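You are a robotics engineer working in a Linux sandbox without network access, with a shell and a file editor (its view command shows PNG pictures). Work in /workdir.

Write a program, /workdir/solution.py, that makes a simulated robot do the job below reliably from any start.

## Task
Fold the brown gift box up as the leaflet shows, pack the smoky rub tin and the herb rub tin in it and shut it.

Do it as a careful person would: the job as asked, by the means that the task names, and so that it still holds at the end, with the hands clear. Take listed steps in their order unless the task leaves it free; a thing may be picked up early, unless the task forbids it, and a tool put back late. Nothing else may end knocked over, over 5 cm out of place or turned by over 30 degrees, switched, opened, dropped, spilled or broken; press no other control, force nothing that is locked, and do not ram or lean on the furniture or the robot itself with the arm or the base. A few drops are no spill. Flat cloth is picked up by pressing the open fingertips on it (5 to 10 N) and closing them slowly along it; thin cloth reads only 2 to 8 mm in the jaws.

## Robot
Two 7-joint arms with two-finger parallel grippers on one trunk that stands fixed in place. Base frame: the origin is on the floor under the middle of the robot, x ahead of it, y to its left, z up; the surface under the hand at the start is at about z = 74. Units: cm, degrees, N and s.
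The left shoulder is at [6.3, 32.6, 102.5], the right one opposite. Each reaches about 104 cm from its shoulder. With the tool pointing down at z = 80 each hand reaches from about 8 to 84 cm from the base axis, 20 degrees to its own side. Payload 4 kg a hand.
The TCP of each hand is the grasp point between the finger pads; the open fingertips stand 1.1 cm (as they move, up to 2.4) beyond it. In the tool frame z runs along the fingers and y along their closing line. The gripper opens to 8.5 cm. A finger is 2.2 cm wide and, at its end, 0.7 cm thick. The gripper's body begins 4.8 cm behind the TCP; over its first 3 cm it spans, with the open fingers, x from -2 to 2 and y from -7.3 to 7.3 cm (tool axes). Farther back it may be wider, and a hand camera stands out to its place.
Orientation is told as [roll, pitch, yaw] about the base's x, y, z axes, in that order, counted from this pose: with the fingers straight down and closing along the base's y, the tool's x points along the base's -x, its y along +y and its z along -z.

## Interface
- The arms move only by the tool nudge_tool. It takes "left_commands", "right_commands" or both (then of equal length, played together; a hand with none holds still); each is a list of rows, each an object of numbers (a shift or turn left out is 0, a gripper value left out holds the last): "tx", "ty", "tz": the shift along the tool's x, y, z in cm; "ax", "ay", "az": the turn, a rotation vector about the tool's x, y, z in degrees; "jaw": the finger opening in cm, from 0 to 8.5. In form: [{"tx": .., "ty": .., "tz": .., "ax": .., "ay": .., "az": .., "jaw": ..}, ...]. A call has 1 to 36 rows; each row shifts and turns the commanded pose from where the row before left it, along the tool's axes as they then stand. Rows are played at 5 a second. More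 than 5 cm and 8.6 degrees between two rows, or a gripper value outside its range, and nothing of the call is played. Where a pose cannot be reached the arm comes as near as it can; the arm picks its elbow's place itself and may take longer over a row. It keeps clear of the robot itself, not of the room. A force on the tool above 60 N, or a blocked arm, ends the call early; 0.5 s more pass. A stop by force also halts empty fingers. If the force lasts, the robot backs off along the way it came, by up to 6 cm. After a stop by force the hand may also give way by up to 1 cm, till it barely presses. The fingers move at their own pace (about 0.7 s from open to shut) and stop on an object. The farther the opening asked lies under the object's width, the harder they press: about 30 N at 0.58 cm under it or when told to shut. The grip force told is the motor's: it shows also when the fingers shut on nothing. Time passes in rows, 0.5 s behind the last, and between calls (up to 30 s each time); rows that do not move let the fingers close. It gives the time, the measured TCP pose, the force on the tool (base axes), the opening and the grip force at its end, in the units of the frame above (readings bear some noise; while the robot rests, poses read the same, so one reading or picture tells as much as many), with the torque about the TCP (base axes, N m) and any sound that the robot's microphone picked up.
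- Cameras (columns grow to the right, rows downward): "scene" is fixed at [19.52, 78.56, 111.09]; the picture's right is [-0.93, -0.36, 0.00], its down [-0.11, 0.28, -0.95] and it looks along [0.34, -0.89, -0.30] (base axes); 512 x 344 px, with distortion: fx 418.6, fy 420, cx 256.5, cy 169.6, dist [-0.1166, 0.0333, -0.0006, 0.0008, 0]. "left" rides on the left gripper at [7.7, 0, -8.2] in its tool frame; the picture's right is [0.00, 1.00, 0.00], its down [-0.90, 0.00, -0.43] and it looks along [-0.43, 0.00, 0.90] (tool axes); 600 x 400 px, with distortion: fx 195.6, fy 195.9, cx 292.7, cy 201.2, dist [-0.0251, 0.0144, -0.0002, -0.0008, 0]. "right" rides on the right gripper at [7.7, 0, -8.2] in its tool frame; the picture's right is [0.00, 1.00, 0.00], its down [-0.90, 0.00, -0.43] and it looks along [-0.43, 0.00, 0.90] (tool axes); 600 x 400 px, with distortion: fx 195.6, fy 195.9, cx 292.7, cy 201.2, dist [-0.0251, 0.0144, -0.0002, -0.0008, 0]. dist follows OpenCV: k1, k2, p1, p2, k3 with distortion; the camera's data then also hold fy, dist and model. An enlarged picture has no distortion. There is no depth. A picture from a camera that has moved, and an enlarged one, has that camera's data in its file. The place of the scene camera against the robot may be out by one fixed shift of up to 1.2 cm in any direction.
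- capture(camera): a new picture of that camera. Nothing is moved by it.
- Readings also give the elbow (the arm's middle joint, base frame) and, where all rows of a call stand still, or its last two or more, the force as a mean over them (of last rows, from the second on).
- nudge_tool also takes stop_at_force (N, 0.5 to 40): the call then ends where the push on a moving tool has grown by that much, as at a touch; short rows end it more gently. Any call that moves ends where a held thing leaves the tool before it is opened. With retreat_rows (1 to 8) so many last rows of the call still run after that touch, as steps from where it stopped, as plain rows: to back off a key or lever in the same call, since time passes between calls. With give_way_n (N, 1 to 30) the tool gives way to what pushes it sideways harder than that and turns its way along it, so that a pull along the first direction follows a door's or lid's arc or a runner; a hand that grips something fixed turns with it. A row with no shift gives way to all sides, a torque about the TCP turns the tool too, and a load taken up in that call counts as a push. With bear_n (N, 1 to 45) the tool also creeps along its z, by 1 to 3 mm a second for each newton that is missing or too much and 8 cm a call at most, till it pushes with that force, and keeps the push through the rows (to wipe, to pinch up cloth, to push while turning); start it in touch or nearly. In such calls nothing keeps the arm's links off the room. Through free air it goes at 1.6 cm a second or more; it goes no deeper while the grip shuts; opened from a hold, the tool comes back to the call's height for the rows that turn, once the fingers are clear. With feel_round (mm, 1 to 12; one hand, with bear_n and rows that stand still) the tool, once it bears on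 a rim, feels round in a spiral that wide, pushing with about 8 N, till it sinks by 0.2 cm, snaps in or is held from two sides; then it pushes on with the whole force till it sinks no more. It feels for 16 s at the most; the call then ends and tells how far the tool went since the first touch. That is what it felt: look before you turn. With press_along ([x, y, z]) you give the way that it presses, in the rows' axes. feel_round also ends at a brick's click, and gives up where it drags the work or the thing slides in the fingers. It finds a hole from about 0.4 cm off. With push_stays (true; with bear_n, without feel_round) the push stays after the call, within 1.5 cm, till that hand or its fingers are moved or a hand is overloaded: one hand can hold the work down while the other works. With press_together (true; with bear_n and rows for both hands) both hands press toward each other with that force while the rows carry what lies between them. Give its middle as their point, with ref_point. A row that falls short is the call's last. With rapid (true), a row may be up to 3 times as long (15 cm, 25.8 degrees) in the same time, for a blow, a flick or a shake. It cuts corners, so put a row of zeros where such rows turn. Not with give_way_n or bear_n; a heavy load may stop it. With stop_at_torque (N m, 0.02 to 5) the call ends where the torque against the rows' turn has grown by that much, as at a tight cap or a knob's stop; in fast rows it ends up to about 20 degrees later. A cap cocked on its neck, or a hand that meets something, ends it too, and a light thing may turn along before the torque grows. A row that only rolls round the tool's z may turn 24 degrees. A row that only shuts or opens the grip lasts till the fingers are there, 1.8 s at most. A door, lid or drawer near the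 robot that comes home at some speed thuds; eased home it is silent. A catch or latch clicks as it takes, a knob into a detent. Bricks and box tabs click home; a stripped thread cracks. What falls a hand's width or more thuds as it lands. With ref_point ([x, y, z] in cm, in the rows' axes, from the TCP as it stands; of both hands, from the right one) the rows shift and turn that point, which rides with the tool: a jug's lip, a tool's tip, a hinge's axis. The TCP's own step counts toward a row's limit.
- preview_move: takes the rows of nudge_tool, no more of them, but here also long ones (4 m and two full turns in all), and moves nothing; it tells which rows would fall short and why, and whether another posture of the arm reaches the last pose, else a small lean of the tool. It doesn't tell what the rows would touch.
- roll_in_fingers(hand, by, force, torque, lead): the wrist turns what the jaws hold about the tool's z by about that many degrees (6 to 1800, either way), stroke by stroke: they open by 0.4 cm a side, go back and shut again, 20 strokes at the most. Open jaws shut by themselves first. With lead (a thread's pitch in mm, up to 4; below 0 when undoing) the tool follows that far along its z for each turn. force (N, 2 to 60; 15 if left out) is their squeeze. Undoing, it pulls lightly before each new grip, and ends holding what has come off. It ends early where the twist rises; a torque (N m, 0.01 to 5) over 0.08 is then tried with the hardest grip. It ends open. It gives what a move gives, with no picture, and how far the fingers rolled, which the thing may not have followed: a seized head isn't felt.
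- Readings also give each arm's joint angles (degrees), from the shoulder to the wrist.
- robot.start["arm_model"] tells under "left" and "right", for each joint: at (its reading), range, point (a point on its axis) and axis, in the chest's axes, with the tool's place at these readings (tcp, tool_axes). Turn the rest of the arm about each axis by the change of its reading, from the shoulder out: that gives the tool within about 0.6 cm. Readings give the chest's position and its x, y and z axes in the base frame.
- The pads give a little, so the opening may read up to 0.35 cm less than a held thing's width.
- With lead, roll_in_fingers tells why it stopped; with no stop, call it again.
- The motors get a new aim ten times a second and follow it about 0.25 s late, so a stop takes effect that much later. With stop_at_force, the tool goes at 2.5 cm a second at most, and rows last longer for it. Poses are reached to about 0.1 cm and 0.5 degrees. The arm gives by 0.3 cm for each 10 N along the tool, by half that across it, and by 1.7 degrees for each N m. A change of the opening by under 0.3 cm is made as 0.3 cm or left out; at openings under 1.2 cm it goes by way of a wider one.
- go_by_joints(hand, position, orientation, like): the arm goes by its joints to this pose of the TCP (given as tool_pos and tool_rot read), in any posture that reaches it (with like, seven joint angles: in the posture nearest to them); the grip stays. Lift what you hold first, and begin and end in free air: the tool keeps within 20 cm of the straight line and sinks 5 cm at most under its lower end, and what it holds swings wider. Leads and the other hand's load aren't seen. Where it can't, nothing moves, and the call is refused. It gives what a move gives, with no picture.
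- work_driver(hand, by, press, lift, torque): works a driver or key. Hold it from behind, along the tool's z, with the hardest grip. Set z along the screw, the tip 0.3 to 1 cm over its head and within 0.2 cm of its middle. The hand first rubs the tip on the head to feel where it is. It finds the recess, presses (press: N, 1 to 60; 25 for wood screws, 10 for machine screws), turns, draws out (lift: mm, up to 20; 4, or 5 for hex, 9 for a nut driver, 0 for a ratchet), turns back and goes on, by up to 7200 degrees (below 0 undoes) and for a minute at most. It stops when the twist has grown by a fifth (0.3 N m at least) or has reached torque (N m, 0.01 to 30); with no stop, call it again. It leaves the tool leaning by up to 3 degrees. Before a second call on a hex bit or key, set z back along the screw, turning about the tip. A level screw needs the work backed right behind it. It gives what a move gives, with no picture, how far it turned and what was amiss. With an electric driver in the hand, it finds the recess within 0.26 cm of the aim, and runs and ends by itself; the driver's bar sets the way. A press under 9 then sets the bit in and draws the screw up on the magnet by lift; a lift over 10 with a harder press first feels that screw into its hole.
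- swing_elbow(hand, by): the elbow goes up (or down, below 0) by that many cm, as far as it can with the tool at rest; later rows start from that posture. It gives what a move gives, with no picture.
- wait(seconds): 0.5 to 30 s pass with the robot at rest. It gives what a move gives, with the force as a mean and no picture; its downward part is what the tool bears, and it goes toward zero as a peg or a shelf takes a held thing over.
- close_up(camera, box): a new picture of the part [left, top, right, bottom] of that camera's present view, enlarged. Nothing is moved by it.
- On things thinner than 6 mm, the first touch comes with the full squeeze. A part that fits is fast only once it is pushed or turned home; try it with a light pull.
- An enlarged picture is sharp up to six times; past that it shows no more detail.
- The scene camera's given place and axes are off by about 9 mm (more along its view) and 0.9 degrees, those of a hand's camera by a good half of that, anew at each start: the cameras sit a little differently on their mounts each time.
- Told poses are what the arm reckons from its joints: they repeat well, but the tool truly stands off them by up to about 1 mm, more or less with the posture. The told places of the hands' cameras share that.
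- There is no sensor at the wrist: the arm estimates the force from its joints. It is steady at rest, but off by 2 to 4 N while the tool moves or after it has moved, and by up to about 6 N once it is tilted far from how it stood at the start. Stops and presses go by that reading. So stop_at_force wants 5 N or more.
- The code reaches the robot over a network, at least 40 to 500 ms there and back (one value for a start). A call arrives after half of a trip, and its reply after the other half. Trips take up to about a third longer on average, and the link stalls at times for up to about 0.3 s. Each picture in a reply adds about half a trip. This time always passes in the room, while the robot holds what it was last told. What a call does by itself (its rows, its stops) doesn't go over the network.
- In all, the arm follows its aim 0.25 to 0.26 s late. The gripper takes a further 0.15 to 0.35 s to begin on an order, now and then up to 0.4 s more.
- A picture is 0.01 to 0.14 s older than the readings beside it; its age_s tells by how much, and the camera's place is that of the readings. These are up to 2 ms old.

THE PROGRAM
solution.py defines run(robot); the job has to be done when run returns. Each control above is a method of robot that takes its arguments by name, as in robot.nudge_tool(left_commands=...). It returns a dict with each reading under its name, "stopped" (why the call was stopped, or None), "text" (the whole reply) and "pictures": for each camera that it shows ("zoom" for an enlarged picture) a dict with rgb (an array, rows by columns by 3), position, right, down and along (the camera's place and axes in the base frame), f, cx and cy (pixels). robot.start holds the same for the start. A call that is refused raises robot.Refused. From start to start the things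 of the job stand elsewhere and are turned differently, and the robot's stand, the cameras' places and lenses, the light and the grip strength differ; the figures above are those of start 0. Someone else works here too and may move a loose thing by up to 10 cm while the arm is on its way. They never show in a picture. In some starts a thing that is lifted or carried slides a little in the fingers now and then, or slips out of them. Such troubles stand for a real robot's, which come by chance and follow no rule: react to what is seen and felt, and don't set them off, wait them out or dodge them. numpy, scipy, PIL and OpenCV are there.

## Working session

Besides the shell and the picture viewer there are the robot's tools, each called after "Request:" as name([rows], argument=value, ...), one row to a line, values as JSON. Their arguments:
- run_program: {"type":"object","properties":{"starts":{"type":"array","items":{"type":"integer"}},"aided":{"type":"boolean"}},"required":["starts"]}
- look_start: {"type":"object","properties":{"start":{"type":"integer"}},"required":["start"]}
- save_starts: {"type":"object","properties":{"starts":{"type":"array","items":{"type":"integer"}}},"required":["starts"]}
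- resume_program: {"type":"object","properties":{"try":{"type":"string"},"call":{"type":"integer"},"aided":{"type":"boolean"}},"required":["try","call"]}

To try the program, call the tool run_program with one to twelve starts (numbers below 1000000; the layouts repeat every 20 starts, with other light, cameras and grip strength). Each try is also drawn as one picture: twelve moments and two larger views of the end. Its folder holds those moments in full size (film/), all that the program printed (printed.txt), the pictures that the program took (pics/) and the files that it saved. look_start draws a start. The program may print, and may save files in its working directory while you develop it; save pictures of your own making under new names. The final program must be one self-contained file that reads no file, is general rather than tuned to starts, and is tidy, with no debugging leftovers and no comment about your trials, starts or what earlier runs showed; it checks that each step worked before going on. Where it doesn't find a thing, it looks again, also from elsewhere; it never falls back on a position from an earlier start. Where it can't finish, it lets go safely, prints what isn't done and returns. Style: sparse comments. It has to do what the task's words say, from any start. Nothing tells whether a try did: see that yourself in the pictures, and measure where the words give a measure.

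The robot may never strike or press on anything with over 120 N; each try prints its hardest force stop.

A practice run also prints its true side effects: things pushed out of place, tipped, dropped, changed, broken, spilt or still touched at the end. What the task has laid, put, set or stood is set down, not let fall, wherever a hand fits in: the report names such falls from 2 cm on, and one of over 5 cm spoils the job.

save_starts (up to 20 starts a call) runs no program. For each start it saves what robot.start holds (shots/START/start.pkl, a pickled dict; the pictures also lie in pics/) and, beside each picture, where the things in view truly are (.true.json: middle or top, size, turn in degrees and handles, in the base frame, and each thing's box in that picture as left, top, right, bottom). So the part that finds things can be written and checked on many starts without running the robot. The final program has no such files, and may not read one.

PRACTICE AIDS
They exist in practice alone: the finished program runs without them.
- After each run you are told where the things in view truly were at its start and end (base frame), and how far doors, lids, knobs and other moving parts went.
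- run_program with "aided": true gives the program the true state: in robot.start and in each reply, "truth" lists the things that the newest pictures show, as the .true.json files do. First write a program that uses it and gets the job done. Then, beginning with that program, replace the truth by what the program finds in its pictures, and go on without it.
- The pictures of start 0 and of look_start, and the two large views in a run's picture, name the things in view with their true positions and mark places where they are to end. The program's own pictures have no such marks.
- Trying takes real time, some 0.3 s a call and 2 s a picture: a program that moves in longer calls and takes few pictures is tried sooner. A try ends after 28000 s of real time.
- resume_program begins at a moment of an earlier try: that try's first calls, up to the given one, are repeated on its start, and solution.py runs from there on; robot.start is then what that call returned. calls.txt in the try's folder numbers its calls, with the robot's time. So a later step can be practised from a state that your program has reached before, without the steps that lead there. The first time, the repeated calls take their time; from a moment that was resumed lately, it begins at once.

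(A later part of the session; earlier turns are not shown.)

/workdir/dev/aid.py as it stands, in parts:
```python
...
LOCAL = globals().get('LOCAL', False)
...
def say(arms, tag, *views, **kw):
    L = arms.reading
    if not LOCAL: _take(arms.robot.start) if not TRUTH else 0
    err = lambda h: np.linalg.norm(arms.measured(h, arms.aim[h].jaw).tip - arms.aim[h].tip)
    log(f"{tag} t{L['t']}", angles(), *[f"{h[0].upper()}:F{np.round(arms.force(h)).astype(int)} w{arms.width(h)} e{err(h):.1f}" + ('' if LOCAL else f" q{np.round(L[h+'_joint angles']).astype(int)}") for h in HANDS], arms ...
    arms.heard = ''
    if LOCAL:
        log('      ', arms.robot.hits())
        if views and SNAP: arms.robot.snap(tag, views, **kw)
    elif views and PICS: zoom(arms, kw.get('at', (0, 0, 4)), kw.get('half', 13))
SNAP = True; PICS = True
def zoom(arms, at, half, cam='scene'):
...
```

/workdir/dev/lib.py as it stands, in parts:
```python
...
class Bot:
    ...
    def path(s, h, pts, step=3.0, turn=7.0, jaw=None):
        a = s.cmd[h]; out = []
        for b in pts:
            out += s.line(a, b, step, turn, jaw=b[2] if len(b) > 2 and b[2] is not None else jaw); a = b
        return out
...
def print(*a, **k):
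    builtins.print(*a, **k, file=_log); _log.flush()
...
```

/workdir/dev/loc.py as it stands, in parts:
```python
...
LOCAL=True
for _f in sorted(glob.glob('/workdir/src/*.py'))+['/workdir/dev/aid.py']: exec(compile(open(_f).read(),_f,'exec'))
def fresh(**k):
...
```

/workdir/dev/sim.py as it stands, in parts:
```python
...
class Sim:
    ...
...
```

```bash
cd /workdir; cat dev/sim.py
```

```text
"""Own rough MuJoCo model of the blank and two floating hands, with the robot's API."""
import math, pickle, copy, numpy as np, mujoco, cv2
from scipy.spatial.transform import Rotation as Rot
from PIL import Image
R0=np.diag([-1.,1,-1]); H=('left','right')
def f(*a): return ' '.join(f'{x:.6g}' for b in a for x in np.ravel(b))
def panels():
    P={'floor':(None,None,None,[])}
    def rect(x0,x1,y0,y1): return [(x0,y0),(x1,y0),(x1,y1),(x0,y1)]
    P['floor'][3].append(rect(-7.33,7.33,-5.15,5.15))
    P['front wall']=('floor',(0,-5.15),(-1,0,0),[rect(-8,-1,-10.65,-5.15),rect(1,8,-10.65,-5.15),rect(-1,1,-9.7,-5.15)])
    P['back wall']=('floor',(0,5.15),(1,0,0),[rect(-8,8,5.15,10.65)])
    P['lid']=('back wall',(0,10.65),(1,0,0),[rect(-7.2,7.2,10.65,20.6)])
    t=[(6.65,20.6),(6.65,23.2),(6.3,24.4),(5.6,25.1),(4.5,25.4)]
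    P['tuck flap']=('lid',(0,20.6),(1,0,0),[t+[(-x,y) for x,y in t]])
    ear=[(8,5.45),(12.25,5.45),(12.65,5.85),(12.65,8.9),(10.15,10.3),(8,10.45)]
    wing=[(7.2,10.95),(7.9,11.05),(8.65,11.4),(9.4,12),(10.2,12.85),(11,13.95),(11.7,15.15),(11.7,18.45),(7.2,20)]
    for s,n in((1,'right'),(-1,'left')):
        m=lambda p,k=1:[(s*x,k*y) for x,y in p]; ax=(0,-s,0)
        P['floor'][3].extend([m(rect(7.33,8.32,1.1,5.15)),m(rect(7.33,8.32,-5.15,-1.1)),m(rect(7.9,8.32,-1.1,1.1))])
        P[n+' outer wall']=('floor',(s*8.32,0),ax,[m(rect(8.32,13.83,-5.3,5.3))])
        P[n+' wall top']=(n+' outer wall',(s*13.83,0),ax,[m(rect(13.83,14.52,-4.93,4.93))])
        P[n+' inner wall']=(n+' wall top',(s*14.52,0),ax,[m([(14.52,-4.9),(19.75,-4.65),(19.75,4.65),(14.52,4.9)]),m(rect(19.75,20.03,-1,1))])
        P[n+' front ear']=('front wall',(s*8,-8),ax,[m(ear,-1)])
        P[n+' back ear']=('back wall',(s*8,8),ax,[m(ear)])
        P[n+' lid wing']=('lid',(s*7.2,15),ax,[m(wing)])
    return P
CREASE={'front wall':16,'back wall':16,'lid':14.4,'tuck flap':13.3,'outer wall':10.3,'wall top':9.86,'inner wall':9.8,'front ear':5,'back ear':5,'lid wing':9}
def build(o):
    P=panels(); meshes=[]
    def body(n):
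        par,piv,ax,polys=P[n]; s=f'<body name="{n}">'
        s+='<freejoint name="box"/>' if par is None else f'<joint name="{n}" pos="{f(piv[0]/100,piv[1]/100,0)}" axis="{f(ax)}" range="-1.6 3.0" armature="2e-5" damping="0.002" stiffness="0.1"/>'
        for i,p in enumerate(polys):
            k=f'{n}{i}'; meshes.append(f'<mesh name="{k}" vertex="{f([[x/100,y/100,z] for x,y in p for z in(-.0015,.0015)])}"/>')
            s+=f'<geom name="{k}" type="mesh" mesh="{k}" density="170" friction="{o["card"]}" rgba=".72 .58 .38 1" contype="1" conaffinity="7"/>'
        return s+''.join(body(c) for c in P if P[c][0]==n)+'</body>'
    box=body('floor')
    def prism(name,pts,hx,extra=''):
        meshes.append(f'<mesh name="{name}" vertex="{f([[x,y/100,z/100] for y,z in pts for x in(-hx/100,hx/100)])}"/>')
        return f'<geom name="{name}" type="mesh" mesh="{name}" class="hand" {extra}/>'
    def link(name,a,b,r,hx): return prism(name,[(c[0]+r*math.cos(t),c[1]+r*math.sin(t)) for c in(a,b) for t in np.arange(8)*math.pi/4+.39],hx)
    hands='';eq='';act=''
    for h,ct in zip(H,(2,4)):
        s=f'<body name="{h}" gravcomp="1" childclass="{h}"><freejoint name="{h}"/><inertial pos="0 0 0" mass="2" diaginertia=".01 .01 .01"/>'
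        z0=-13.84
        g=lambda n,t,pos,size,x='':f'<geom name="{h}_{n}" type="{t}" pos="{f(np.array(pos)/100)}" size="{f(np.array(size)/100)}" {x}/>'
        s+=g('base','cylinder',(0,0,z0+2.8),(3.75,3.2))+g('palm','box',(0,0,z0+6.6),(1.9,3.0,.8))+g('wrist','cylinder',(0,0,-24),(4.4,10),'rgba=".8 .8 .8 1"')
        s+=g('cam','box',(7.9,0,-9.5),(1.6,1.6,1.5))+g('mount','box',(5,0,-11),(2.5,1,.6))+g('box2','box',(-5.2,0,-10),(1.4,1.8,2))+g('vis','box',(6,0,-16),(1.6,4.5,1.5),'rgba=".8 .8 .8 1"')
        for k,q in(('a','1 0 0 0'),('b','0 0 0 1')):
            n=h+k; J=lambda j:f'<joint name="{n}{j}" axis="1 0 0" armature="0.005" damping="0.1"/>'
            s+=f'<body quat="{q}" gravcomp="1"><body pos="{f(0,.0306,(z0+5.49)/100)}" gravcomp="1">{J("d")}'+link(n+'_driver',(0,0),(3.15,-.37),.6,1.0)
            s+=f'<body pos="0 .0315 -.0037" gravcomp="1">{J("c")}'+link(n+'_coupler',(0,0),(.61,4.72),.55,1.0)+'</body></body>'
            s+=f'<body pos="{f(0,.0132,(z0+6.09)/100)}" gravcomp="1">{J("s")}'+link(n+'_spring',(0,0),(3.7,4.4),.55,1.95)
            s+=f'<body pos="0 .037 .044" gravcomp="1">{J("f")}'+prism(n+'_follower',[(-.4,-.3),(1.6,-1.2),(2.35,-.65),(2.2,-.2),(.7,1.4),(0,1.4)],1.3)+prism(n+'_bracket',[(0,1.2),(.7,1.2),(.7,3.0),(.3,3.75),(0,3.75)],.75)
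            s+=f'<geom name="{n}_pad" type="box" pos="0 -.00375 .02575" size=".011 .00375 .01875" friction="{o["pad"]}" priority="2" rgba=".35 .35 .35 1"/></body></body></body>'
            e=lambda a,b,c:f'<joint joint1="{a}" joint2="{b}" polycoef="0 {c} 0 0 0" solref="0.003 1" solimp=".98 .999 .001"/>'
            eq+=e(n+'f',n+'s',-1)+e(n+'d',n+'s',1)+e(n+'c',n+'s',0)
        eq+=e(h+'bs',h+'as',1); hands+=s.replace(' class="hand"','')+'</body>'
    tins=''.join(f'<body name="{n}" pos="{f(np.array(p)/100,.752)}"><freejoint name="{n}"/><geom name="{n}" type="cylinder" size=".0255 .012" mass=".04" friction=".4" rgba="{c} 1" contype="1" conaffinity="7"/></body>' for n,p,c in zip(('smoky rub tin','herb rub tin'),o['tins'],('.9 .4 .2','.4 .8 .3')))
    return f'''<mujoco><compiler angle="radian" boundmass="1e-4" boundinertia="1e-8"/><option timestep="0.001" integrator="implicitfast" cone="elliptic" impratio="10"><flag multiccd="enable"/></option>
<default><geom solref="0.004 1" solimp=".95 .99 .001"/>{"".join(f'<default class="{h}"><geom contype="{c}" conaffinity="{7-c}" rgba="{r}" friction=".5" density="1000"/></default>' for h,c,r in zip(H,(2,4),(".25 .3 .5 1",".5 .25 .25 1")))}</default>
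<asset>{"".join(meshes)}</asset><worldbody><geom name="table" type="plane" pos="0 0 .74" size="2 2 .1" friction="{o["table"]}" rgba=".85 .8 .7 1" contype="1" conaffinity="7"/>{box}{tins}{hands}</worldbody><equality>{eq}</equality></mujoco>''',P
def jaw_of(q): return 2*(1.32+3.7*math.cos(q)-4.4*math.sin(q)-.75)
QS=np.linspace(-.05,.95,200); JS=np.array([jaw_of(q) for q in QS])
class Refused(Exception): pass
class Sim:
    Refused=Refused
    def __init__(s,box=(42,0,-90),**kw):
        s.o=o=dict(card=.5,pad=.7,table=.6,tins=((60,40),(60,-40)),tau=.0105,grip=30,elastic=26); o.update(kw)
        xml,s.P=build(o); s.m=m=mujoco.MjModel.from_xml_string(xml); s.d=d=mujoco.MjData(m)
        q=Rot.from_euler('z',box[2],degrees=True).as_quat()
        d.joint('box').qpos=[box[0]/100,box[1]/100,.7415,q[3],*q[:3]]
        s.names=[n for n in s.P if n!='floor']; s.qa=np.array([m.joint(n).qposadr[0] for n in s.names]); s.ja=np.array([m.joint(n).id for n in s.names])
        s.ty=np.array([CREASE[n.replace('left ','').replace('right ','')]*o['tau'] for n in s.names]); s.el=math.radians(o['elastic'])
        m.jnt_stiffness[s.ja]=s.ty/s.el
        s.S=dict(rest=np.zeros(len(s.names)),latch={},cmd={},aim={},jaw={},jawaim={},jawpos={},F={},hits={},span={n:[0,0] for n in s.names})
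        for h,y in zip(H,(28,-28)):
            s.put(h,np.array([42.,y,105.]),R0); s.S['jaw'][h]=s.S['jawaim'][h]=s.S['jawpos'][h]=8.5; s.S['F'][h]=np.zeros(3)
        st=pickle.load(open('/workdir/shots/17/start.pkl','rb')); s.model=st['arm_model']
        s.snaps=[]; s.gn=[m.geom(i).name for i in range(m.ngeom)]
        mujoco.mj_forward(m,d); s.start=s.reply(); s.start['arm_model']=s.model
    def save(s): return (s.d.qpos.copy(),s.d.qvel.copy(),s.d.time,copy.deepcopy(s.S))
    def load(s,k): s.d.qpos[:],s.d.qvel[:],s.d.time,s.S=k[0],k[1],k[2],copy.deepcopy(k[3]); s.creases(); mujoco.mj_forward(s.m,s.d); s.start=s.reply(); s.start['arm_model']=s.model
    def put(s,h,p,R):
        q=Rot.from_matrix(R).as_quat(); s.d.joint(h).qpos=[*(p/100),q[3],*q[:3]]; s.S['cmd'][h]=s.S['aim'][h]=(p.copy(),R.copy())
    def pose(s,n): b=s.d.body(n); return b.xpos*100,b.xmat.reshape(3,3).copy()
    def creases(s):
        th=s.d.qpos[s.qa]; r=s.S['rest']; deg=np.degrees(th)
        up=np.minimum(th-s.el,np.radians(np.interp(deg,[0,134,172],[0,70,101]))); up=np.where(th<0,th-s.el,up)
        r[:]=np.minimum(np.maximum(r,up),th+s.el)
        s.m.qpos_spring[s.qa]=th-np.clip(th-r,-s.el,s.el)
    def run(s,T,targets=None):
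        m,d,S=s.m,s.d,s.S; n=max(1,round(T/.005)); fr={h:S['cmd'][h] for h in H}; j0=dict(S['jaw'])
        tg={h:(targets or {}).get(h,(*fr[h],j0[h])) for h in H}
        rv={h:Rot.from_matrix(fr[h][1].T@tg[h][1]).as_rotvec() for h in H}
        e=np.zeros(3); qq=np.zeros(4); qa=np.zeros(4)
        for i in range(n):
            u=(i+1)/n
            for h in H:
                c=S['aim'][h]; p=fr[h][0]+(tg[h][0]-fr[h][0])*u; R=fr[h][1]@cv2.Rodrigues(rv[h]*u)[0]; k=.005/.12
                p=c[0]+(p-c[0])*k; R=c[1]@cv2.Rodrigues(cv2.Rodrigues(c[1].T@R)[0]*k)[0]; S['aim'][h]=(p,R)
                J=d.joint(h); Rm=d.body(h).xmat.reshape(3,3); err=p/100-J.qpos[:3]
                F=Rm@(np.array([3200,3200,2200])*(Rm.T@err)); S['F'][h]=-F
                tq=34*cv2.Rodrigues(R@Rm.T)[0].ravel()
                d.body(h).xfrc_applied=[*(F-150*J.qvel[:3]),*(tq-1.0*(Rm@J.qvel[3:]))]
                S['jawaim'][h]+=(tg[h][2]-S['jawaim'][h])*.005/.15; S['jawpos'][h]+=np.clip(S['jawaim'][h]-S['jawpos'][h],-.06,.06)
                J=d.joint(h+'as'); q=J.qpos[0]; w=jaw_of(q); arm=(3.7*math.sin(q)+4.4*math.cos(q))/100
                S['jawpos'][h]=max(S['jawpos'][h],w-1.0); want=S['jawpos'][h]-(.6 if S['jawpos'][h]<.05 else 0)
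                g=np.clip((w-want)*55,-s.o['grip'],s.o['grip']); S['F'][h+'g']=g
                if w<0: g=min(g,w*200)
                J.qfrc_applied=2*g*arm
            s.creases()
            for side,sg in(('left',-1),('right',1)):
                b=d.body(side+' inner wall'); fl=d.body('floor'); Rf=fl.xmat.reshape(3,3)
                pw=b.xpos+b.xmat.reshape(3,3)@[sg*.2003,0,0]; t=Rf.T@(pw-fl.xpos)*100
                if side not in S['latch'] and abs(abs(t[0])-7.62)<.2 and t[2]<.06: S['latch'][side]=1; S['sound']='click'
                if side in S['latch']:
                    if t[2]>.3: del S['latch'][side]; S['sound']='unlatched'; b.xfrc_applied=0; fl.xfrc_applied=0
                    F=Rf@np.array([0,0,-min(8,max(0,t[2]+.02)*80)]); S['latch'][side]=(F,pw)
                    if t[2]>.3: del S['latch'][side]
            d.body('floor').xfrc_applied=0
            for side,(F,pw) in S['latch'].items():
                b=d.body(side+' inner wall'); b.xfrc_applied=[*F,*np.cross(pw-b.xipos,F)]; fl.xfrc_applied-=np.r_[F,np.cross(pw-fl.xipos,F)]
            mujoco.mj_step(m,d,5)
            if i%10==9: s.note()
        for h in H: S['cmd'][h]=tg[h][:2]; S['jaw'][h]=tg[h][2]
    def note(s):
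        fo=np.zeros(6); d=s.d
        for n,a in zip(s.names,np.degrees(d.qpos[s.qa])): sp=s.S['span'][n]; sp[0]=min(sp[0],a); sp[1]=max(sp[1],a)
        for i,(a,b) in enumerate(d.contact.geom):
            a,b=s.gn[a],s.gn[b]
            if '_' in b and '_' not in a: a,b=b,a
            if '_' in a:
                mujoco.mj_contactForce(s.m,d,i,fo)
                k=a[0].upper()+a.split('_')[1]+':'+(b if '_' in b else abbr(b)); s.S['hits'][k]=max(s.S['hits'].get(k,0),fo[0])
    def hits(s):
        t=' '.join(f'{k}={v:.0f}' for k,v in s.S['hits'].items() if v>.15); s.S['hits']={}; return t
    def reply(s,stopped=None):
        r={'t':round(s.d.time,1),'stopped':stopped,'text':'','pictures':{},'chest position':[0,0,102.47],'chest axes':np.eye(3).tolist()}
        for h in H:
            p,R=s.pose(h); r[h+'_tool_pos']=np.round(p,2).tolist(); r[h+'_tool_rot']=np.round(Rot.from_matrix(R@R0).as_euler('xyz',degrees=True),1).tolist()
            r[h+'_ft_force']=np.round(s.S['F'][h],1).tolist(); r[h+'_grip_width']=round(jaw_of(s.d.joint(h+'as').qpos[0]),2); r[h+'_grasp_force']=round(abs(s.S['F'].get(h+'g',0)),1); r[h+'_moment']=[0,0,0]
            r[h+'_joint angles']=s.S.get('q'+h,s.model[h]['at'])
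        if 'sound' in s.S: r['sound']=s.S.pop('sound')
        T=[]
        for n,k in(('brown gift box','floor'),('smoky rub tin',)*2,('herb rub tin',)*2):
            p,R=s.pose(k); T.append(dict(name=n,centre=np.round(p,2).tolist(),yaw=round(math.degrees(math.atan2(R[1,0],R[0,0])),1),tilt=round(math.degrees(math.acos(min(1,R[2,2]))))))
        r['truth']=T+[dict(name='brown gift box '+n,now=math.degrees(s.d.qpos[a])) for n,a in zip(s.names,s.qa)]
        return r
    def nudge_tool(s,left_commands=None,right_commands=None,stop_at_force=None,**kw):
        C={h:c for h,c in zip(H,(left_commands,right_commands)) if c}; n=len(next(iter(C.values()))); assert 1<=n<=36
        F0={h:s.S['F'][h].copy() for h in C}; stop=None
        for i in range(n):
            tg={}; T=.2
            for h,c in C.items():
                r=c[i]; p,R=s.S['cmd'][h]; t=np.array([r.get(k,0) for k in('tx','ty','tz')]); a=np.array([r.get(k,0) for k in('ax','ay','az')])
                if np.linalg.norm(t)>5 or (np.linalg.norm(a)>8.6 and (abs(a[0])+abs(a[1])>1e-3 or abs(a[2])>24)) or not 0<=r.get('jaw',0)<=8.5: raise Refused(str(r))
                tg[h]=(p+R@t,R@Rot.from_rotvec(a,degrees=True).as_matrix(),r.get('jaw',s.S['jaw'][h]))
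                if stop_at_force: T=max(T,np.linalg.norm(t)/2.5)
                if not t.any() and not a.any(): T=max(T,min(1.8,abs(tg[h][2]-s.S['jaw'][h])/12+.2*(tg[h][2]!=s.S['jaw'][h])))
            k=max(1,round(T/.1)) if stop_at_force else 1; fr=dict(s.S['cmd'])
            for j in range(1,k+1):
                s.run(T/k,{h:(fr[h][0]+(g[0]-fr[h][0])*j/k,g[1],g[2]) for h,g in tg.items()})
                if any(np.linalg.norm(s.S['F'][h])>60 or stop_at_force and np.linalg.norm(s.S['F'][h]-F0[h])>stop_at_force+2 for h in C): stop=f'force in row {i+1}'; break
            if stop:
                for h in H: s.S['cmd'][h]=s.pose(h)
                break
        s.run(.5); return s.reply(stop)
    def wait(s,seconds): s.run(seconds); return s.reply()
    def capture(s,camera): return s.reply()
    def go_by_joints(s,hand,position,orientation,like=None):
        s.put(hand,np.array(position,float),Rot.from_euler('xyz',orientation,degrees=True).as_matrix()@R0)
        if like is not None: s.S['q'+hand]=list(like)
        s.run(1); return s.reply()
    def render(s,az,el,at=(0,0,4),half=17,W=390,Hh=300):
        p,R=s.pose('floor'); R=Rot.from_euler('z',math.atan2(R[1,0],R[0,0])).as_matrix(); c=(p+R@np.array(at,float))/100
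        a,e=math.radians(az),math.radians(el); fw=-R@np.array([math.sin(a)*math.cos(e),-math.cos(a)*math.cos(e),math.sin(e)]); rt=R@np.array([math.cos(a),math.sin(a),0]); dn=np.cross(fw,rt)
        m,d=s.m,s.d; zb=np.full((Hh,W),1e9); im=np.full((Hh,W,3),235,np.uint8); ids=np.full((Hh,W),-1); k=W/2/(half/100); B=np.array([rt,dn,fw])
        if not hasattr(s,'hulls'):
            from scipy.spatial import ConvexHull
            s.hulls={}
            for g in range(1,m.ngeom):
                t,z=m.geom_type[g],m.geom_size[g]
                if t==7: i=m.geom_dataid[g]; V=m.mesh_vert[m.mesh_vertadr[i]:][:m.mesh_vertnum[i]].astype(float)
                elif t==6: V=np.array([[x,y,w] for x in(-1,1) for y in(-1,1) for w in(-1,1)])*z
                else: V=np.array([[z[0]*math.cos(u),z[0]*math.sin(u),w*z[1]] for u in np.arange(14)*math.pi/7 for w in(-1,1)])
                hl=ConvexHull(V); s.hulls[g]=(V,hl.simplices,hl.equations[:,:3])
        y0=int(Hh/2+k*((np.array([c[0],c[1],.74])-c)@dn))
        if el<3: im[y0:]=205
        for g,(V,F,N) in s.hulls.items():
            Rg=d.geom_xmat[g].reshape(3,3); Q=(V@Rg.T+d.geom_xpos[g]-c)@B.T*k+[W/2,Hh/2,0]; Nn=N@Rg.T@B.T
            for tri,n in zip(F,Nn):
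                if n[2]>-1e-3: continue
                q=Q[tri]; x0,y0=np.maximum(np.floor(q.min(0)[:2]).astype(int),0); x1,y1=np.minimum(np.ceil(q.max(0)[:2]).astype(int)+1,(W,Hh))
                if x1<=x0 or y1<=y0: continue
                mk=np.zeros((y1-y0,x1-x0),np.uint8); cv2.fillConvexPoly(mk,np.round((q[:,:2]-[x0,y0])*16).astype(np.int32),1,8,4)
                z=np.clip(q[0,2]-(n[0]*(np.arange(x0,x1)-q[0,0])[None]+n[1]*(np.arange(y0,y1)-q[0,1])[:,None])/n[2],q[:,2].min(),q[:,2].max())
                w=(mk>0)&(z<zb[y0:y1,x0:x1]); zb[y0:y1,x0:x1][w]=z[w]; ids[y0:y1,x0:x1][w]=m.geom_bodyid[g]
                im[y0:y1,x0:x1][w]=np.clip(m.geom_rgba[g,:3]*255*(.62+.55*(n@[-.35,-.5,-.79])),0,255)
        ed=(ids!=np.roll(ids,1,0))|(ids!=np.roll(ids,1,1)); im[ed]=im[ed]//3
        return im
    def snap(s,tag,views=((25,25),),**kw):
        for v in views:
            im=s.render(*v,**kw); cv2.putText(im,str(tag),(4,14),0,.5,(200,0,0),1); s.snaps.append(im)
    def sheet(s,cols=4):
        I=list(s.snaps)
        if not I: return
        while len(I)%cols: I.append(I[0]*0+255)
        Image.fromarray(np.vstack([np.hstack(I[i:i+cols]) for i in range(0,len(I),cols)])).save('/workdir/tmp/a.png')
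def abbr(n): return ''.join(w[0] for w in n.split()).upper() if ' ' in n else n.rstrip('0123456789')
```

```bash
cd /workdir; ls runs; ls runs/*/pics 2>/dev/null | head -80; ls pics; cat shots/0/pics/000_scene.true.json | python3 -m json.tool | head -150
```

```text
002_start0
003_start17
004_start17
005_start17
006_start17
007_start17
008_start17
009_start17
010_start17
011_start17
012_start17
013_start17
014_start17
015_start17
016_start1
016_start11
016_start12
016_start4
runs/002_start0/pics:
000_left.json
000_left.png
000_right.json
000_right.png
000_scene.json
000_scene.png
001_zoom.json
001_zoom.png
002_zoom.json
002_zoom.png
003_zoom.json
003_zoom.png
004_zoom.json
004_zoom.png
005_zoom.json
005_zoom.png
006_zoom.json
006_zoom.png
007_zoom.json
007_zoom.png

runs/003_start17/pics:
000_left.json
000_left.png
000_right.json
000_right.png
000_scene.json
000_scene.png
002_zoom.json
002_zoom.png
005_zoom.json
005_zoom.png
006_zoom.json
006_zoom.png
008_zoom.json
008_zoom.png
009_zoom.json
009_zoom.png
025_left.json
025_left.png

runs/004_start17/pics:
000_left.json
000_left.png
000_right.json
000_right.png
000_scene.json
000_scene.png
009_right.json
009_right.png
018_zoom.json
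018_zoom.png
022_zoom.json
022_zoom.png

runs/005_start17/pics:
000_left.json
000_left.png
000_right.json
000_right.png
000_scene.json
000_scene.png
001_right.json
001_right.png
016_zoom.json
016_zoom.png

runs/006_start17/pics:
000_left.json
000_left.png
000_right.json
000_right.png
000_scene.json
000_scene.png
001_right.json
001_right.png
043_zoom.json
043_zoom.png

{
    "time_s": 0.0,
    "things": [
        {
            "name": "brown gift box",
            "centre": [
                44.9,
                11.0,
                74.1
            ],
            "size": [
                16.6,
                10.3,
                0.3
            ],
            "yaw": -150.0,
            "tilt": 0,
            "foot_top_z": [
                74.0,
                74.3
            ],
            "box": [
                209,
                222,
                305,
                254
            ]
        },
        {
            "name": "smoky rub tin",
            "centre": [
                43.3,
                28.3,
                75.2
            ],
            "size": [
                5.1,
                5.1,
                2.4
            ],
            "yaw": 111.0,
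            "tilt": 0,
            "foot_top_z": [
                74.0,
                76.4
            ],
            "box": [
                207,
                267,
                241,
                298
            ]
        },
        {
            "name": "brown gift box inside",
            "top": [
                45.1,
                10.7,
                74.3
            ],
            "size": [
                12.2,
                7.6
            ],
            "yaw": -150.0
        },
        {
            "name": "herb rub tin",
            "centre": [
                43.3,
                -27.6,
                75.2
            ],
            "size": [
                5.1,
                5.1,
                2.4
            ],
            "yaw": -75.0,
            "tilt": 0,
            "foot_top_z": [
                74.0,
                76.4
            ],
            "box": [
                302,
                164,
                321,
                178
            ]
        },
        {
            "name": "brown gift box left front ear",
            "centre": [
                49.9,
                22.9,
                74.1
            ],
            "handles": [
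                [
                    51.6,
                    23.4,
                    74.1
                ]
            ],
            "moves": "turns",
            "axis": [
                0.5,
                -0.87,
                0.0
            ],
            "pivot": [
                47.8,
                21.9,
                74.1
            ],
            "now": -0.0,
            "shut_open": [
                90.0,
                0.0
            ],
            "box": [
                187,
                254,
                216,
                271
            ]
        },
        {
            "name": "brown gift box right lid wing",
            "centre": [
                44.8,
                -7.1,
                74.1
            ],
            "handles": [
                [
                    43.8,
                    -9.0,
                    74.1
                ]
            ],
            "moves": "turns",
            "axis": [
                -0.5,
                0.87,
                0.0
            ],
            "pivot": [
                46.4,
```

View /workdir/start0/pics/000_right.png

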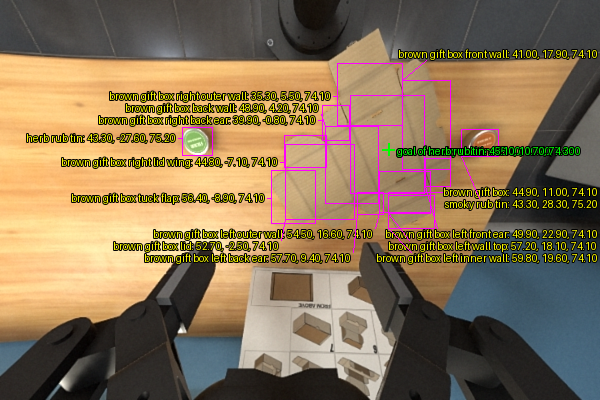

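View /workdir/start0/pics/000_scene.png

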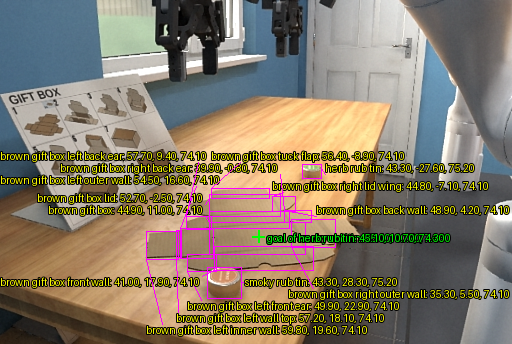

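```bash
cd /workdir; python3 - <<'E'
import json,glob
seen={}
for f in glob.glob('shots/17/pics/*.true.json'):
    for t in json.load(open(f))['things']:
        seen[t['name']]=t
for n,t in seen.items(): print(n,{k:v for k,v in t.items() if k not in('name','box')})
E
ls runs/002_start0 runs/015_start17; cat runs/015_start17/printed.txt | head -40; python3 -c "
from PIL import Image
import glob
for f in sorted(glob.glob('/workdir/runs/002_start0/pics/*zoom.png')): print(f,Image.open(f).size)"
```

```text
brown gift box {'centre': [43.9, 5.0, 74.1], 'size': [16.6, 10.3, 0.3], 'yaw': -88.0, 'tilt': 0, 'foot_top_z': [74.0, 74.3]}
smoky rub tin {'centre': [46.5, 32.0, 75.2], 'size': [5.1, 5.1, 2.4], 'yaw': -59.0, 'tilt': 0, 'foot_top_z': [74.0, 76.4]}
brown gift box inside {'top': [44.3, 5.0, 74.3], 'size': [12.2, 7.6], 'yaw': -88.0}
herb rub tin {'centre': [39.4, -22.8, 75.2], 'size': [5.1, 5.1, 2.4], 'yaw': -53.0, 'tilt': 0, 'foot_top_z': [74.0, 76.4]}
brown gift box right inner wall {'centre': [44.4, -12.2, 74.1], 'handles': [[44.5, -14.1, 74.1]], 'moves': 'turns', 'axis': [-1.0, -0.03, 0.0], 'pivot': [44.3, -9.5, 74.1], 'now': -0.0, 'shut_open': [90.0, 0.0]}
brown gift box right wall top {'centre': [44.3, -9.2, 74.1], 'moves': 'turns', 'axis': [-1.0, -0.03, 0.0], 'pivot': [44.3, -8.8, 74.1], 'now': -0.0, 'shut_open': [90.0, 0.0]}
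brown gift box right back ear {'centre': [51.9, -5.0, 74.1], 'handles': [[51.6, -6.7, 74.1]], 'moves': 'turns', 'axis': [-1.0, -0.03, 0.0], 'pivot': [52.1, -2.8, 74.1], 'now': 0.0, 'shut_open': [90.0, 0.0]}
brown gift box right outer wall {'centre': [44.2, -6.1, 74.1], 'moves': 'turns', 'axis': [-1.0, -0.03, 0.0], 'pivot': [44.1, -3.3, 74.1], 'now': -0.0, 'shut_open': [90.0, 0.0]}
brown gift box right lid wing {'centre': [59.8, -3.7, 74.1], 'handles': [[61.0, -5.5, 74.1]], 'moves': 'turns', 'axis': [-1.0, -0.03, 0.0], 'pivot': [59.6, -1.7, 74.1], 'now': 0.0, 'shut_open': [90.0, 0.0]}
brown gift box right front ear {'centre': [36.4, -5.5, 74.1], 'handles': [[36.9, -7.2, 74.1]], 'moves': 'turns', 'axis': [-1.0, -0.03, 0.0], 'pivot': [36.1, -3.2, 74.1], 'now': -0.0, 'shut_open': [90.0, 0.0]}
brown gift box back wall {'centre': [51.8, 5.2, 74.1], 'moves': 'turns', 'axis': [0.03, -1.0, 0.0], 'pivot': [49.0, 5.1, 74.1], 'now': -0.0, 'shut_open': [90.0, 0.0]}
brown gift box left inner wall {'centre': [43.3, 22.2, 74.1], 'handles': [[43.3, 24.1, 74.1]], 'moves': 'turns', 'axis': [1.0, 0.03, 0.0], 'pivot': [43.4, 19.5, 74.1], 'now': -0.0, 'shut_open': [90.0, 0.0]}
brown gift box left wall top {'centre': [43.4, 19.2, 74.1], 'moves': 'turns', 'axis': [1.0, 0.03, 0.0], 'pivot': [43.4, 18.8, 74.1], 'now': -0.0, 'shut_open': [90.0, 0.0]}
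brown gift box lid {'centre': [59.5, 5.5, 74.1], 'moves': 'turns', 'axis': [0.03, -1.0, 0.0], 'pivot': [54.5, 5.3, 74.1], 'now': -0.0, 'shut_open': [90.0, 0.0]}
brown gift box left outer wall {'centre': [43.5, 16.1, 74.1], 'moves': 'turns', 'axis': [1.0, 0.03, 0.0], 'pivot': [43.6, 13.3, 74.1], 'now': -0.0, 'shut_open': [90.0, 0.0]}
brown gift box left back ear {'centre': [51.3, 15.5, 74.1], 'handles': [[50.9, 17.2, 74.1]], 'moves': 'turns', 'axis': [1.0, 0.03, 0.0], 'pivot': [51.6, 13.2, 74.1], 'now': 0.0, 'shut_open': [90.0, 0.0]}
runs/002_start0:
calls.txt
film
film.png
pics
printed.txt
solution.py

runs/015_start17:
calls.txt
film
film.png
log.txt
pics
printed.txt
solution.py
/workdir/runs/002_start0/pics/001_zoom.png (512, 346)
/workdir/runs/002_start0/pics/002_zoom.png (512, 346)
/workdir/runs/002_start0/pics/003_zoom.png (512, 346)
/workdir/runs/002_start0/pics/004_zoom.png (512, 346)
/workdir/runs/002_start0/pics/005_zoom.png (512, 346)
/workdir/runs/002_start0/pics/006_zoom.png (512, 346)
/workdir/runs/002_start0/pics/007_zoom.png (600, 396)
```

View /workdir/runs/002_start0/pics/001_zoom.png

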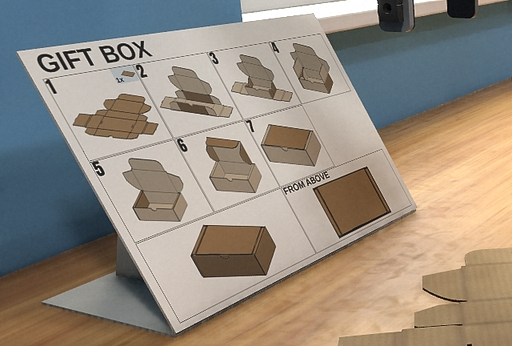

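```bash
cd /workdir; python3 - <<'E'
import pickle,numpy as np
np.set_printoptions(precision=2,suppress=True,linewidth=200)
st=pickle.load(open('shots/17/start.pkl','rb'))
print([k for k in st])
for h in('left','right'):
    m=st['arm_model'][h]
    for k,v in m.items(): print(h,k,np.array(v).tolist())
for n in range(20):
    s=pickle.load(open(f'shots/{n}/start.pkl','rb')); print(n,np.round(s['left_joint angles']).astype(int),np.round(s['right_joint angles']).astype(int),s['left_tool_pos'],s['right_tool_pos'],s['chest position'])
E
cat runs/016_start1/log.txt | head -50; nproc; free -g | head -2
```

```text
['stopped', 'text', 't', 'left_tool_pos', 'left_tool_rot', 'left_ft_force', 'left_moment', 'left_grip_width', 'left_grasp_force', 'left_joint angles', 'left_elbow', 'right_tool_pos', 'right_tool_rot', 'right_ft_force', 'right_moment', 'right_grip_width', 'right_grasp_force', 'right_joint angles', 'right_elbow', 'chest position', 'chest axes', 'pictures', 'arm_model']
left at [-34.03, 22.59, -59.48, 84.96, 19.48, 83.42, 154.17]
left range [[-175.0, 175.0], [-126.0, 126.0], [-175.0, 175.0], [2.0, 145.0], [-175.0, 175.0], [-117.0, 117.0], [-175.0, 175.0]]
left point [[6.0, 33.0, -12.84], [5.7, 33.45, 0.0], [12.04, 38.5, 19.42], [18.5, 42.47, 39.06], [36.92, 32.94, 36.91], [46.4, 28.36, 35.71], [46.41, 28.34, 18.97]]
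left axis [[0.0, 0.0, -1.0], [-0.5597, 0.8287, 0.0], [0.3184, 0.215, 0.9233], [0.3749, 0.866, -0.331], [0.8953, -0.4308, -0.1132], [0.4337, 0.9011, 0.0004], [0.0014, -0.0003, -1.0]]
left slides [False, False, False, False, False, False, False]
left tcp [46.43, 28.33, 4.76]
left tool_axes [[-1.0, -0.0022, -0.0014], [-0.0022, 1.0, -0.0003], [0.0014, -0.0003, -1.0]]
right at [-10.01, 32.87, -45.69, 85.11, 24.08, 72.12, 141.55]
right range [[-175.0, 175.0], [-126.0, 126.0], [-175.0, 175.0], [2.0, 145.0], [-175.0, 175.0], [-117.0, 117.0], [-175.0, 175.0]]
right point [[6.0, -33.0, -12.84], [5.91, -33.53, 0.0], [17.04, -36.14, 17.67], [27.99, -37.62, 35.59], [43.22, -24.77, 29.45], [51.1, -18.48, 26.21], [51.11, -18.46, 9.46]]
right axis [[0.0, 0.0, 1.0], [0.1738, 0.9848, 0.0], [-0.5345, 0.0944, -0.8399], [-0.4703, 0.7924, 0.3884], [-0.7452, -0.5924, 0.3062], [-0.6223, 0.7828, 0.0], [-0.0007, -0.0006, 1.0]]
right slides [False, False, False, False, False, False, False]
right tcp [51.12, -18.45, -4.74]
right tool_axes [[-1.0, -0.0005, -0.0007], [-0.0005, 1.0, 0.0006], [0.0007, 0.0006, -1.0]]
0 [140 -45  83  86  46  98 127] [ 16  22 -23  76   9  84 141] [47.81, 25.94, 106.12] [45.02, -9.28, 107.25] [-0.0, -0.0, 102.47]
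1 [ -4  28 -34  82  16  75 149] [-14  33 -49  87  26  72 141] [50.93, 19.05, 101.18] [50.59, -19.71, 97.54] [0.0, -0.0, 102.48]
2 [ 11  21 -27  80   9  81 142] [-38  39 -64  86  35  78 151] [44.66, 11.11, 106.34] [52.69, -33.99, 98.38] [0.01, 0.0, 102.48]
3 [  8  23 -32  82  12  78 139] [-40  33 -80  85  32  89 141] [44.74, 10.64, 104.26] [46.51, -28.15, 106.87] [-0.01, -0.03, 102.48]
4 [  5  18 -30  84   9  80 144] [-12  33 -47  85  24  73 142] [43.81, 14.03, 106.07] [50.93, -19.03, 98.29] [0.01, 0.01, 102.46]
5 [ -9  23 -33  84  13  77 155] [-19  33 -57  85  28  78 140] [49.34, 22.81, 103.41] [50.12, -20.92, 100.67] [-0.0, 0.01, 102.47]
6 [-10  33 -48  84  25  73 141] [-20  35 -54  82  28  77 145] [51.21, 18.2, 98.2] [52.93, -23.87, 99.42] [-0.01, 0.01, 102.49]
7 [ 40  17  -4  84   1  80 136] [  18   29   55   75  -24   88 -145] [37.46, 3.48, 106.03] [52.51, -44.9, 106.36] [-0.01, -0.0, 102.48]
8 [  22   23   39   86  -15   76 -162] [ 19  22 -18  75   7  84 143] [51.17, 36.17, 102.11] [45.13, -8.91, 107.74] [-0.0, -0.01, 102.47]
9 [ -1  18 -36  84  11  81 144] [  35   28   64   80  -25   87 -153] [43.46, 15.01, 106.93] [51.13, -35.76, 106.55] [0.0, -0.01, 102.5]
10 [  7  19 -29  81   9  82 144] [  34   38   73   86  -37   82 -140] [43.98, 13.27, 107.49] [52.95, -38.1, 99.6] [-0.0, -0.0, 102.49]
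11 [ -4  32 -42  77  21  79 143] [-24  34 -65  84  31  82 139] [51.94, 16.0, 101.62] [49.58, -22.27, 102.49] [-0.01, -0.01, 102.47]
12 [  24   27   42   91  -19   69 -159] [ 10  24 -31  83  12  77 138] [51.37, 35.92, 97.58] [44.94, -9.86, 103.42] [-0.02, 0.0, 102.47]
13 [ -6  28 -38  78  17  80 148] [-32  40 -62  82  35  79 149] [51.01, 18.75, 103.56] [54.26, -31.42, 98.72] [-0.0, -0.01, 102.45]
14 [  19   34   60   82  -29   80 -139] [ 42  22  -4  90   2  68 134] [52.64, 45.85, 100.73] [37.58, -1.68, 98.97] [0.01, -0.02, 102.48]
15 [-14  20 -34  87  12  76 159] [  4  33 -34  73  18  79 142] [47.91, 25.64, 103.81] [52.88, -12.57, 100.83] [0.0, -0.01, 102.48]
16 [ -2  33 -38  80  21  74 142] [-31  33 -72  81  31  88 140] [52.16, 15.5, 98.61] [48.51, -24.6, 106.39] [-0.01, -0.01, 102.49]
17 [-34  23 -60  85  20  83 154] [-10  33 -46  85  24  72 142] [46.43, 28.32, 107.24] [51.11, -18.43, 97.72] [0.01, -0.01, 102.46]
18 [ -4  33 -42  79  22  76 142] [  40   36   80   91  -36   83 -137] [51.89, 16.11, 99.89] [49.62, -38.35, 101.03] [-0.0, 0.01, 102.45]
19 [ 26  20 -25  83   8  79 129] [  10   19   48   82  -14   85 -143] [37.46, 2.95, 105.43] [45.28, -49.77, 108.27] [0.01, -0.02, 102.47]
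start 1798327233.908404
above 6.0 [51.55, -0.69, 77.42] [0.0, 0.1, 0.0] [15.9, 56.7, -36.9, 80.4, 37.5, 55.4, 118.1] [-0.2, -1.1, 0.8] [0.06, -0.04, 0.01]  box[50.9, 0.1, 74.1] -139.0 tilt0
press 7.5 [51.65, -0.72, 75.31] [0.0, -0.1, 0.0] [16.5, 58.5, -35.8, 80.8, 38.7, 53.2, 117.3] [-2.2, -3.0, 11.9] [0.09, 0.08, -0.01]  box[50.9, 0.1, 74.1] -139.0 tilt0
turned 10.1 [51.74, -0.66, 75.22] [0.4, 0.0, -44.6] [21.4, 55.7, -25.5, 81.2, 28.1, 49.1, 79.8] [3.0, -1.5, 8.8] [0.18, 0.46, 0.24]  box[50.8, 0.2, 74.1] -139.0 tilt0
STOPPED stopped in row 7 (right hand): the held thing left the tool; the comma
moved 12.5 [48.3, -4.81, 75.32] [1.1, 0.0, -44.8] [18.2, 50.5, -25.0, 94.1, 29.5, 40.8, 77.7] [-0.1, -1.5, 1.6] [0.24, 0.0, 0.08]  box[49.3, -1.8, 74.1] -139.0 tilt0
up 15.3 [47.5, -5.6, 87.23] [0.0, 0.2, -45.2] [14.2, 39.7, -31.2, 89.9, 22.9, 57.0, 82.6] [0.5, -1.8, 1.5] [0.23, 0.04, -0.04]  box[49.3, -1.8, 74.1] -139.0 tilt0
-90 17.1 [47.41, -5.63, 87.2] [0.0, 0.1, -90.2] [21.2, 37.2, -19.4, 90.5, 14.1, 54.8, 44.7] [1.1, -1.0, 2.0] [0.04, 0.06, 0.04]  box[49.3, -1.8, 74.1] -139.0 tilt0
-135 19.0 [47.5, -5.64, 87.26] [-0.2, 0.0, -135.1] [28.2, 35.8, -7.8, 90.6, 5.3, 53.9, 7.3] [1.6, -0.5, 2.0] [0.07, 0.18, -0.04]  box[49.3, -1.8, 74.1] -139.0 tilt0
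-180 20.8 [47.48, -5.64, 87.24] [0.0, 0.2, 179.8] [36.0, 35.2, 4.3, 91.2, -3.0, 53.5, -31.0] [0.0, -2.4, -0.6] [0.29, 0.08, 0.02]  box[49.3, -1.8, 74.1] -139.0 tilt0
-225 22.7 [47.4, -5.61, 87.24] [0.2, 0.0, 135.1] [43.4, 35.8, 15.9, 91.2, -11.3, 54.8, -68.6] [0.1, -1.2, 1.2] [0.24, -0.01, 0.09]  box[49.3, -1.8, 74.1] -139.0 tilt0
-270 25.3 [47.52, -5.63, 87.34] [0.1, 0.1, 90.1] [50.4, 37.1, 27.7, 91.3, -19.6, 56.6, -106.4] [-0.9, -0.4, 0.8] [0.04, -0.17, 0.08]  box[49.3, -1.8, 74.1] -139.0 tilt0
end 1798327279.6149962 45.706592321395874
2
               total        used        free      shared  buff/cache   available
Mem:               3           0           3           0           0           3
```

```bash
cd /workdir; cat > dev/ik.py <<'E'
import numpy as np, cv2, pickle
class Arm:
    def __init__(s,m,chest=(0,0,102.47)):
        s.at=np.array(m['at']); s.P=np.array(m['point'])+chest; s.A=np.array(m['axis']); s.A/=np.linalg.norm(s.A,axis=1)[:,None]
        s.tcp=np.array(m['tcp'])+chest; s.R=np.array(m['tool_axes']).T; s.rng=np.array(m['range'])
    def fk(s,q):
        R=np.eye(3); t=np.zeros(3); P=[];A=[]
        for p,a,d in zip(s.P,s.A,np.radians(q-s.at)):
            P.append(R@p+t); A.append(R@a); M=cv2.Rodrigues(a*d)[0]; t=t+R@(p-M@p); R=R@M
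        return R@s.tcp+t,R@s.R,np.array(P),np.array(A)
    def solve(s,q,p,R,n=12):
        q=np.array(q,float)
        for _ in range(n):
            x,M,P,A=s.fk(q); e=np.r_[(p-x)/30,cv2.Rodrigues(R@M.T)[0].ravel()]
            if np.linalg.norm(e)<1e-3: break
            J=np.r_[np.cross(A,x-P).T/30,A.T]; free=np.ones(7)
            for _ in range(3):
                Jf=J*free; dq=np.degrees(Jf.T@np.linalg.solve(Jf@Jf.T+1e-3*np.eye(6),e)); dq*=min(1,15/max(1e-9,np.abs(dq).max()))
                bad=(q+dq<s.rng[:,0])|(q+dq>s.rng[:,1])
                if not (bad&(free>0)).any(): break
                free[bad]=0
            q=np.clip(q+dq,*s.rng.T)
        x,M,P,A=s.fk(q); return q,np.linalg.norm(p-x)+30*np.linalg.norm(cv2.Rodrigues(R@M.T)[0]),P
MODEL=pickle.load(open('/workdir/shots/17/start.pkl','rb'))['arm_model']
ARM={h:Arm(MODEL[h]) for h in MODEL}
E
python3 - <<'E'
import sys; sys.path.insert(0,'/workdir/dev')
from ik import *
from scipy.spatial.transform import Rotation as Ro
a=ARM['right']; q=np.array([14.2, 39.7, -31.2, 89.9, 22.9, 57.0, 82.6]); print(a.fk(q)[0])
for yaw in range(-45,-271,-5):
    q,e,P=a.solve(q,np.array([47.5,-5.6,87.23]),Ro.from_euler('z',yaw,degrees=True).as_matrix()@np.diag([-1,1,-1.]))
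    if yaw%45==0: print(yaw,q.round(1),round(e,2))
E
python3 - <<'E'
import re
s=open('/workdir/dev/sim.py').read()
s=s.replace("from PIL import Image\n","from PIL import Image\nfrom ik import ARM\n")
s=s.replace("            s.put(h,np.array([42.,y,105.]),R0);","            s.S['q'+h]=ARM[h].solve(ARM[h].at,np.array([42.,y,105.]),R0,40)[0]; s.put(h,np.array([42.,y,105.]),R0);")
s=s.replace("            k=max(1,round(T/.1)) if stop_at_force else 1;","""            for h in C: s.track(h,*tg[h][:2])
            k=max(1,round(T/.1)) if stop_at_force else 1;""")
s=s.replace("    def wait(s,seconds)","""    def track(s,h,p,R):
        q,e,P=ARM[h].solve(s.S['q'+h],p,R); s.S['q'+h]=q; W=s.S['hits']; k=h[0].upper()
        if e>.3: W[k+'-UNREACH']=max(W.get(k+'-UNREACH',0),e)
        for j in range(7):
            if q[j]<ARM[h].rng[j,0]+3 or q[j]>ARM[h].rng[j,1]-3: W[f'{k}-LIMIT{j+1}']=abs(q[j])
        for j in (4,5,6):
            c=np.hypot(P[j][0],P[j][1])
            if c<24: W[k+'-TRUNK']=min(W.get(k+'-TRUNK',99),c)
    def wait(s,seconds)""")
s=s.replace("        if like is not None: s.S['q'+hand]=list(like)\n","        s.S['q'+hand]=ARM[hand].solve(s.S['q'+hand] if like is None else like,*s.S['cmd'][hand],60)[0]\n")
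s=s.replace("s.S.get('q'+h,s.model[h]['at'])","np.round(s.S['q'+h],1).tolist()")
open('/workdir/dev/sim.py','w').write(s)
s=open('/workdir/dev/aid.py').read()
s=s.replace("""('' if LOCAL else f" q{np.round(L[h+'_joint angles']).astype(int)}")""","""(f" q{np.round(L[h+'_joint angles']).astype(int)}" if JOINTS else '')""").replace("SNAP = True;","JOINTS = False; SNAP = True;")
open('/workdir/dev/aid.py','w').write(s)
E
```

```text
[47.52883723 -5.63801718 87.18174184]
-45 [ 14.4  39.6 -31.1  90.   23.1  56.9  82.5] 0.0
-90 [ 21.3  37.2 -19.3  90.3  14.1  54.9  44.9] 0.01
-135 [28.6 35.8 -7.4 90.6  5.3 53.9  7.2] 0.01
-180 [ 36.2  35.3   4.6  91.   -3.3  53.8 -30.5] 0.01
-225 [ 43.7  35.8  16.5  91.3 -11.8  54.6 -68.3] 0.01
-270 [  51.    37.2   28.4   91.6  -20.2   56.3 -106.1] 0.01
```

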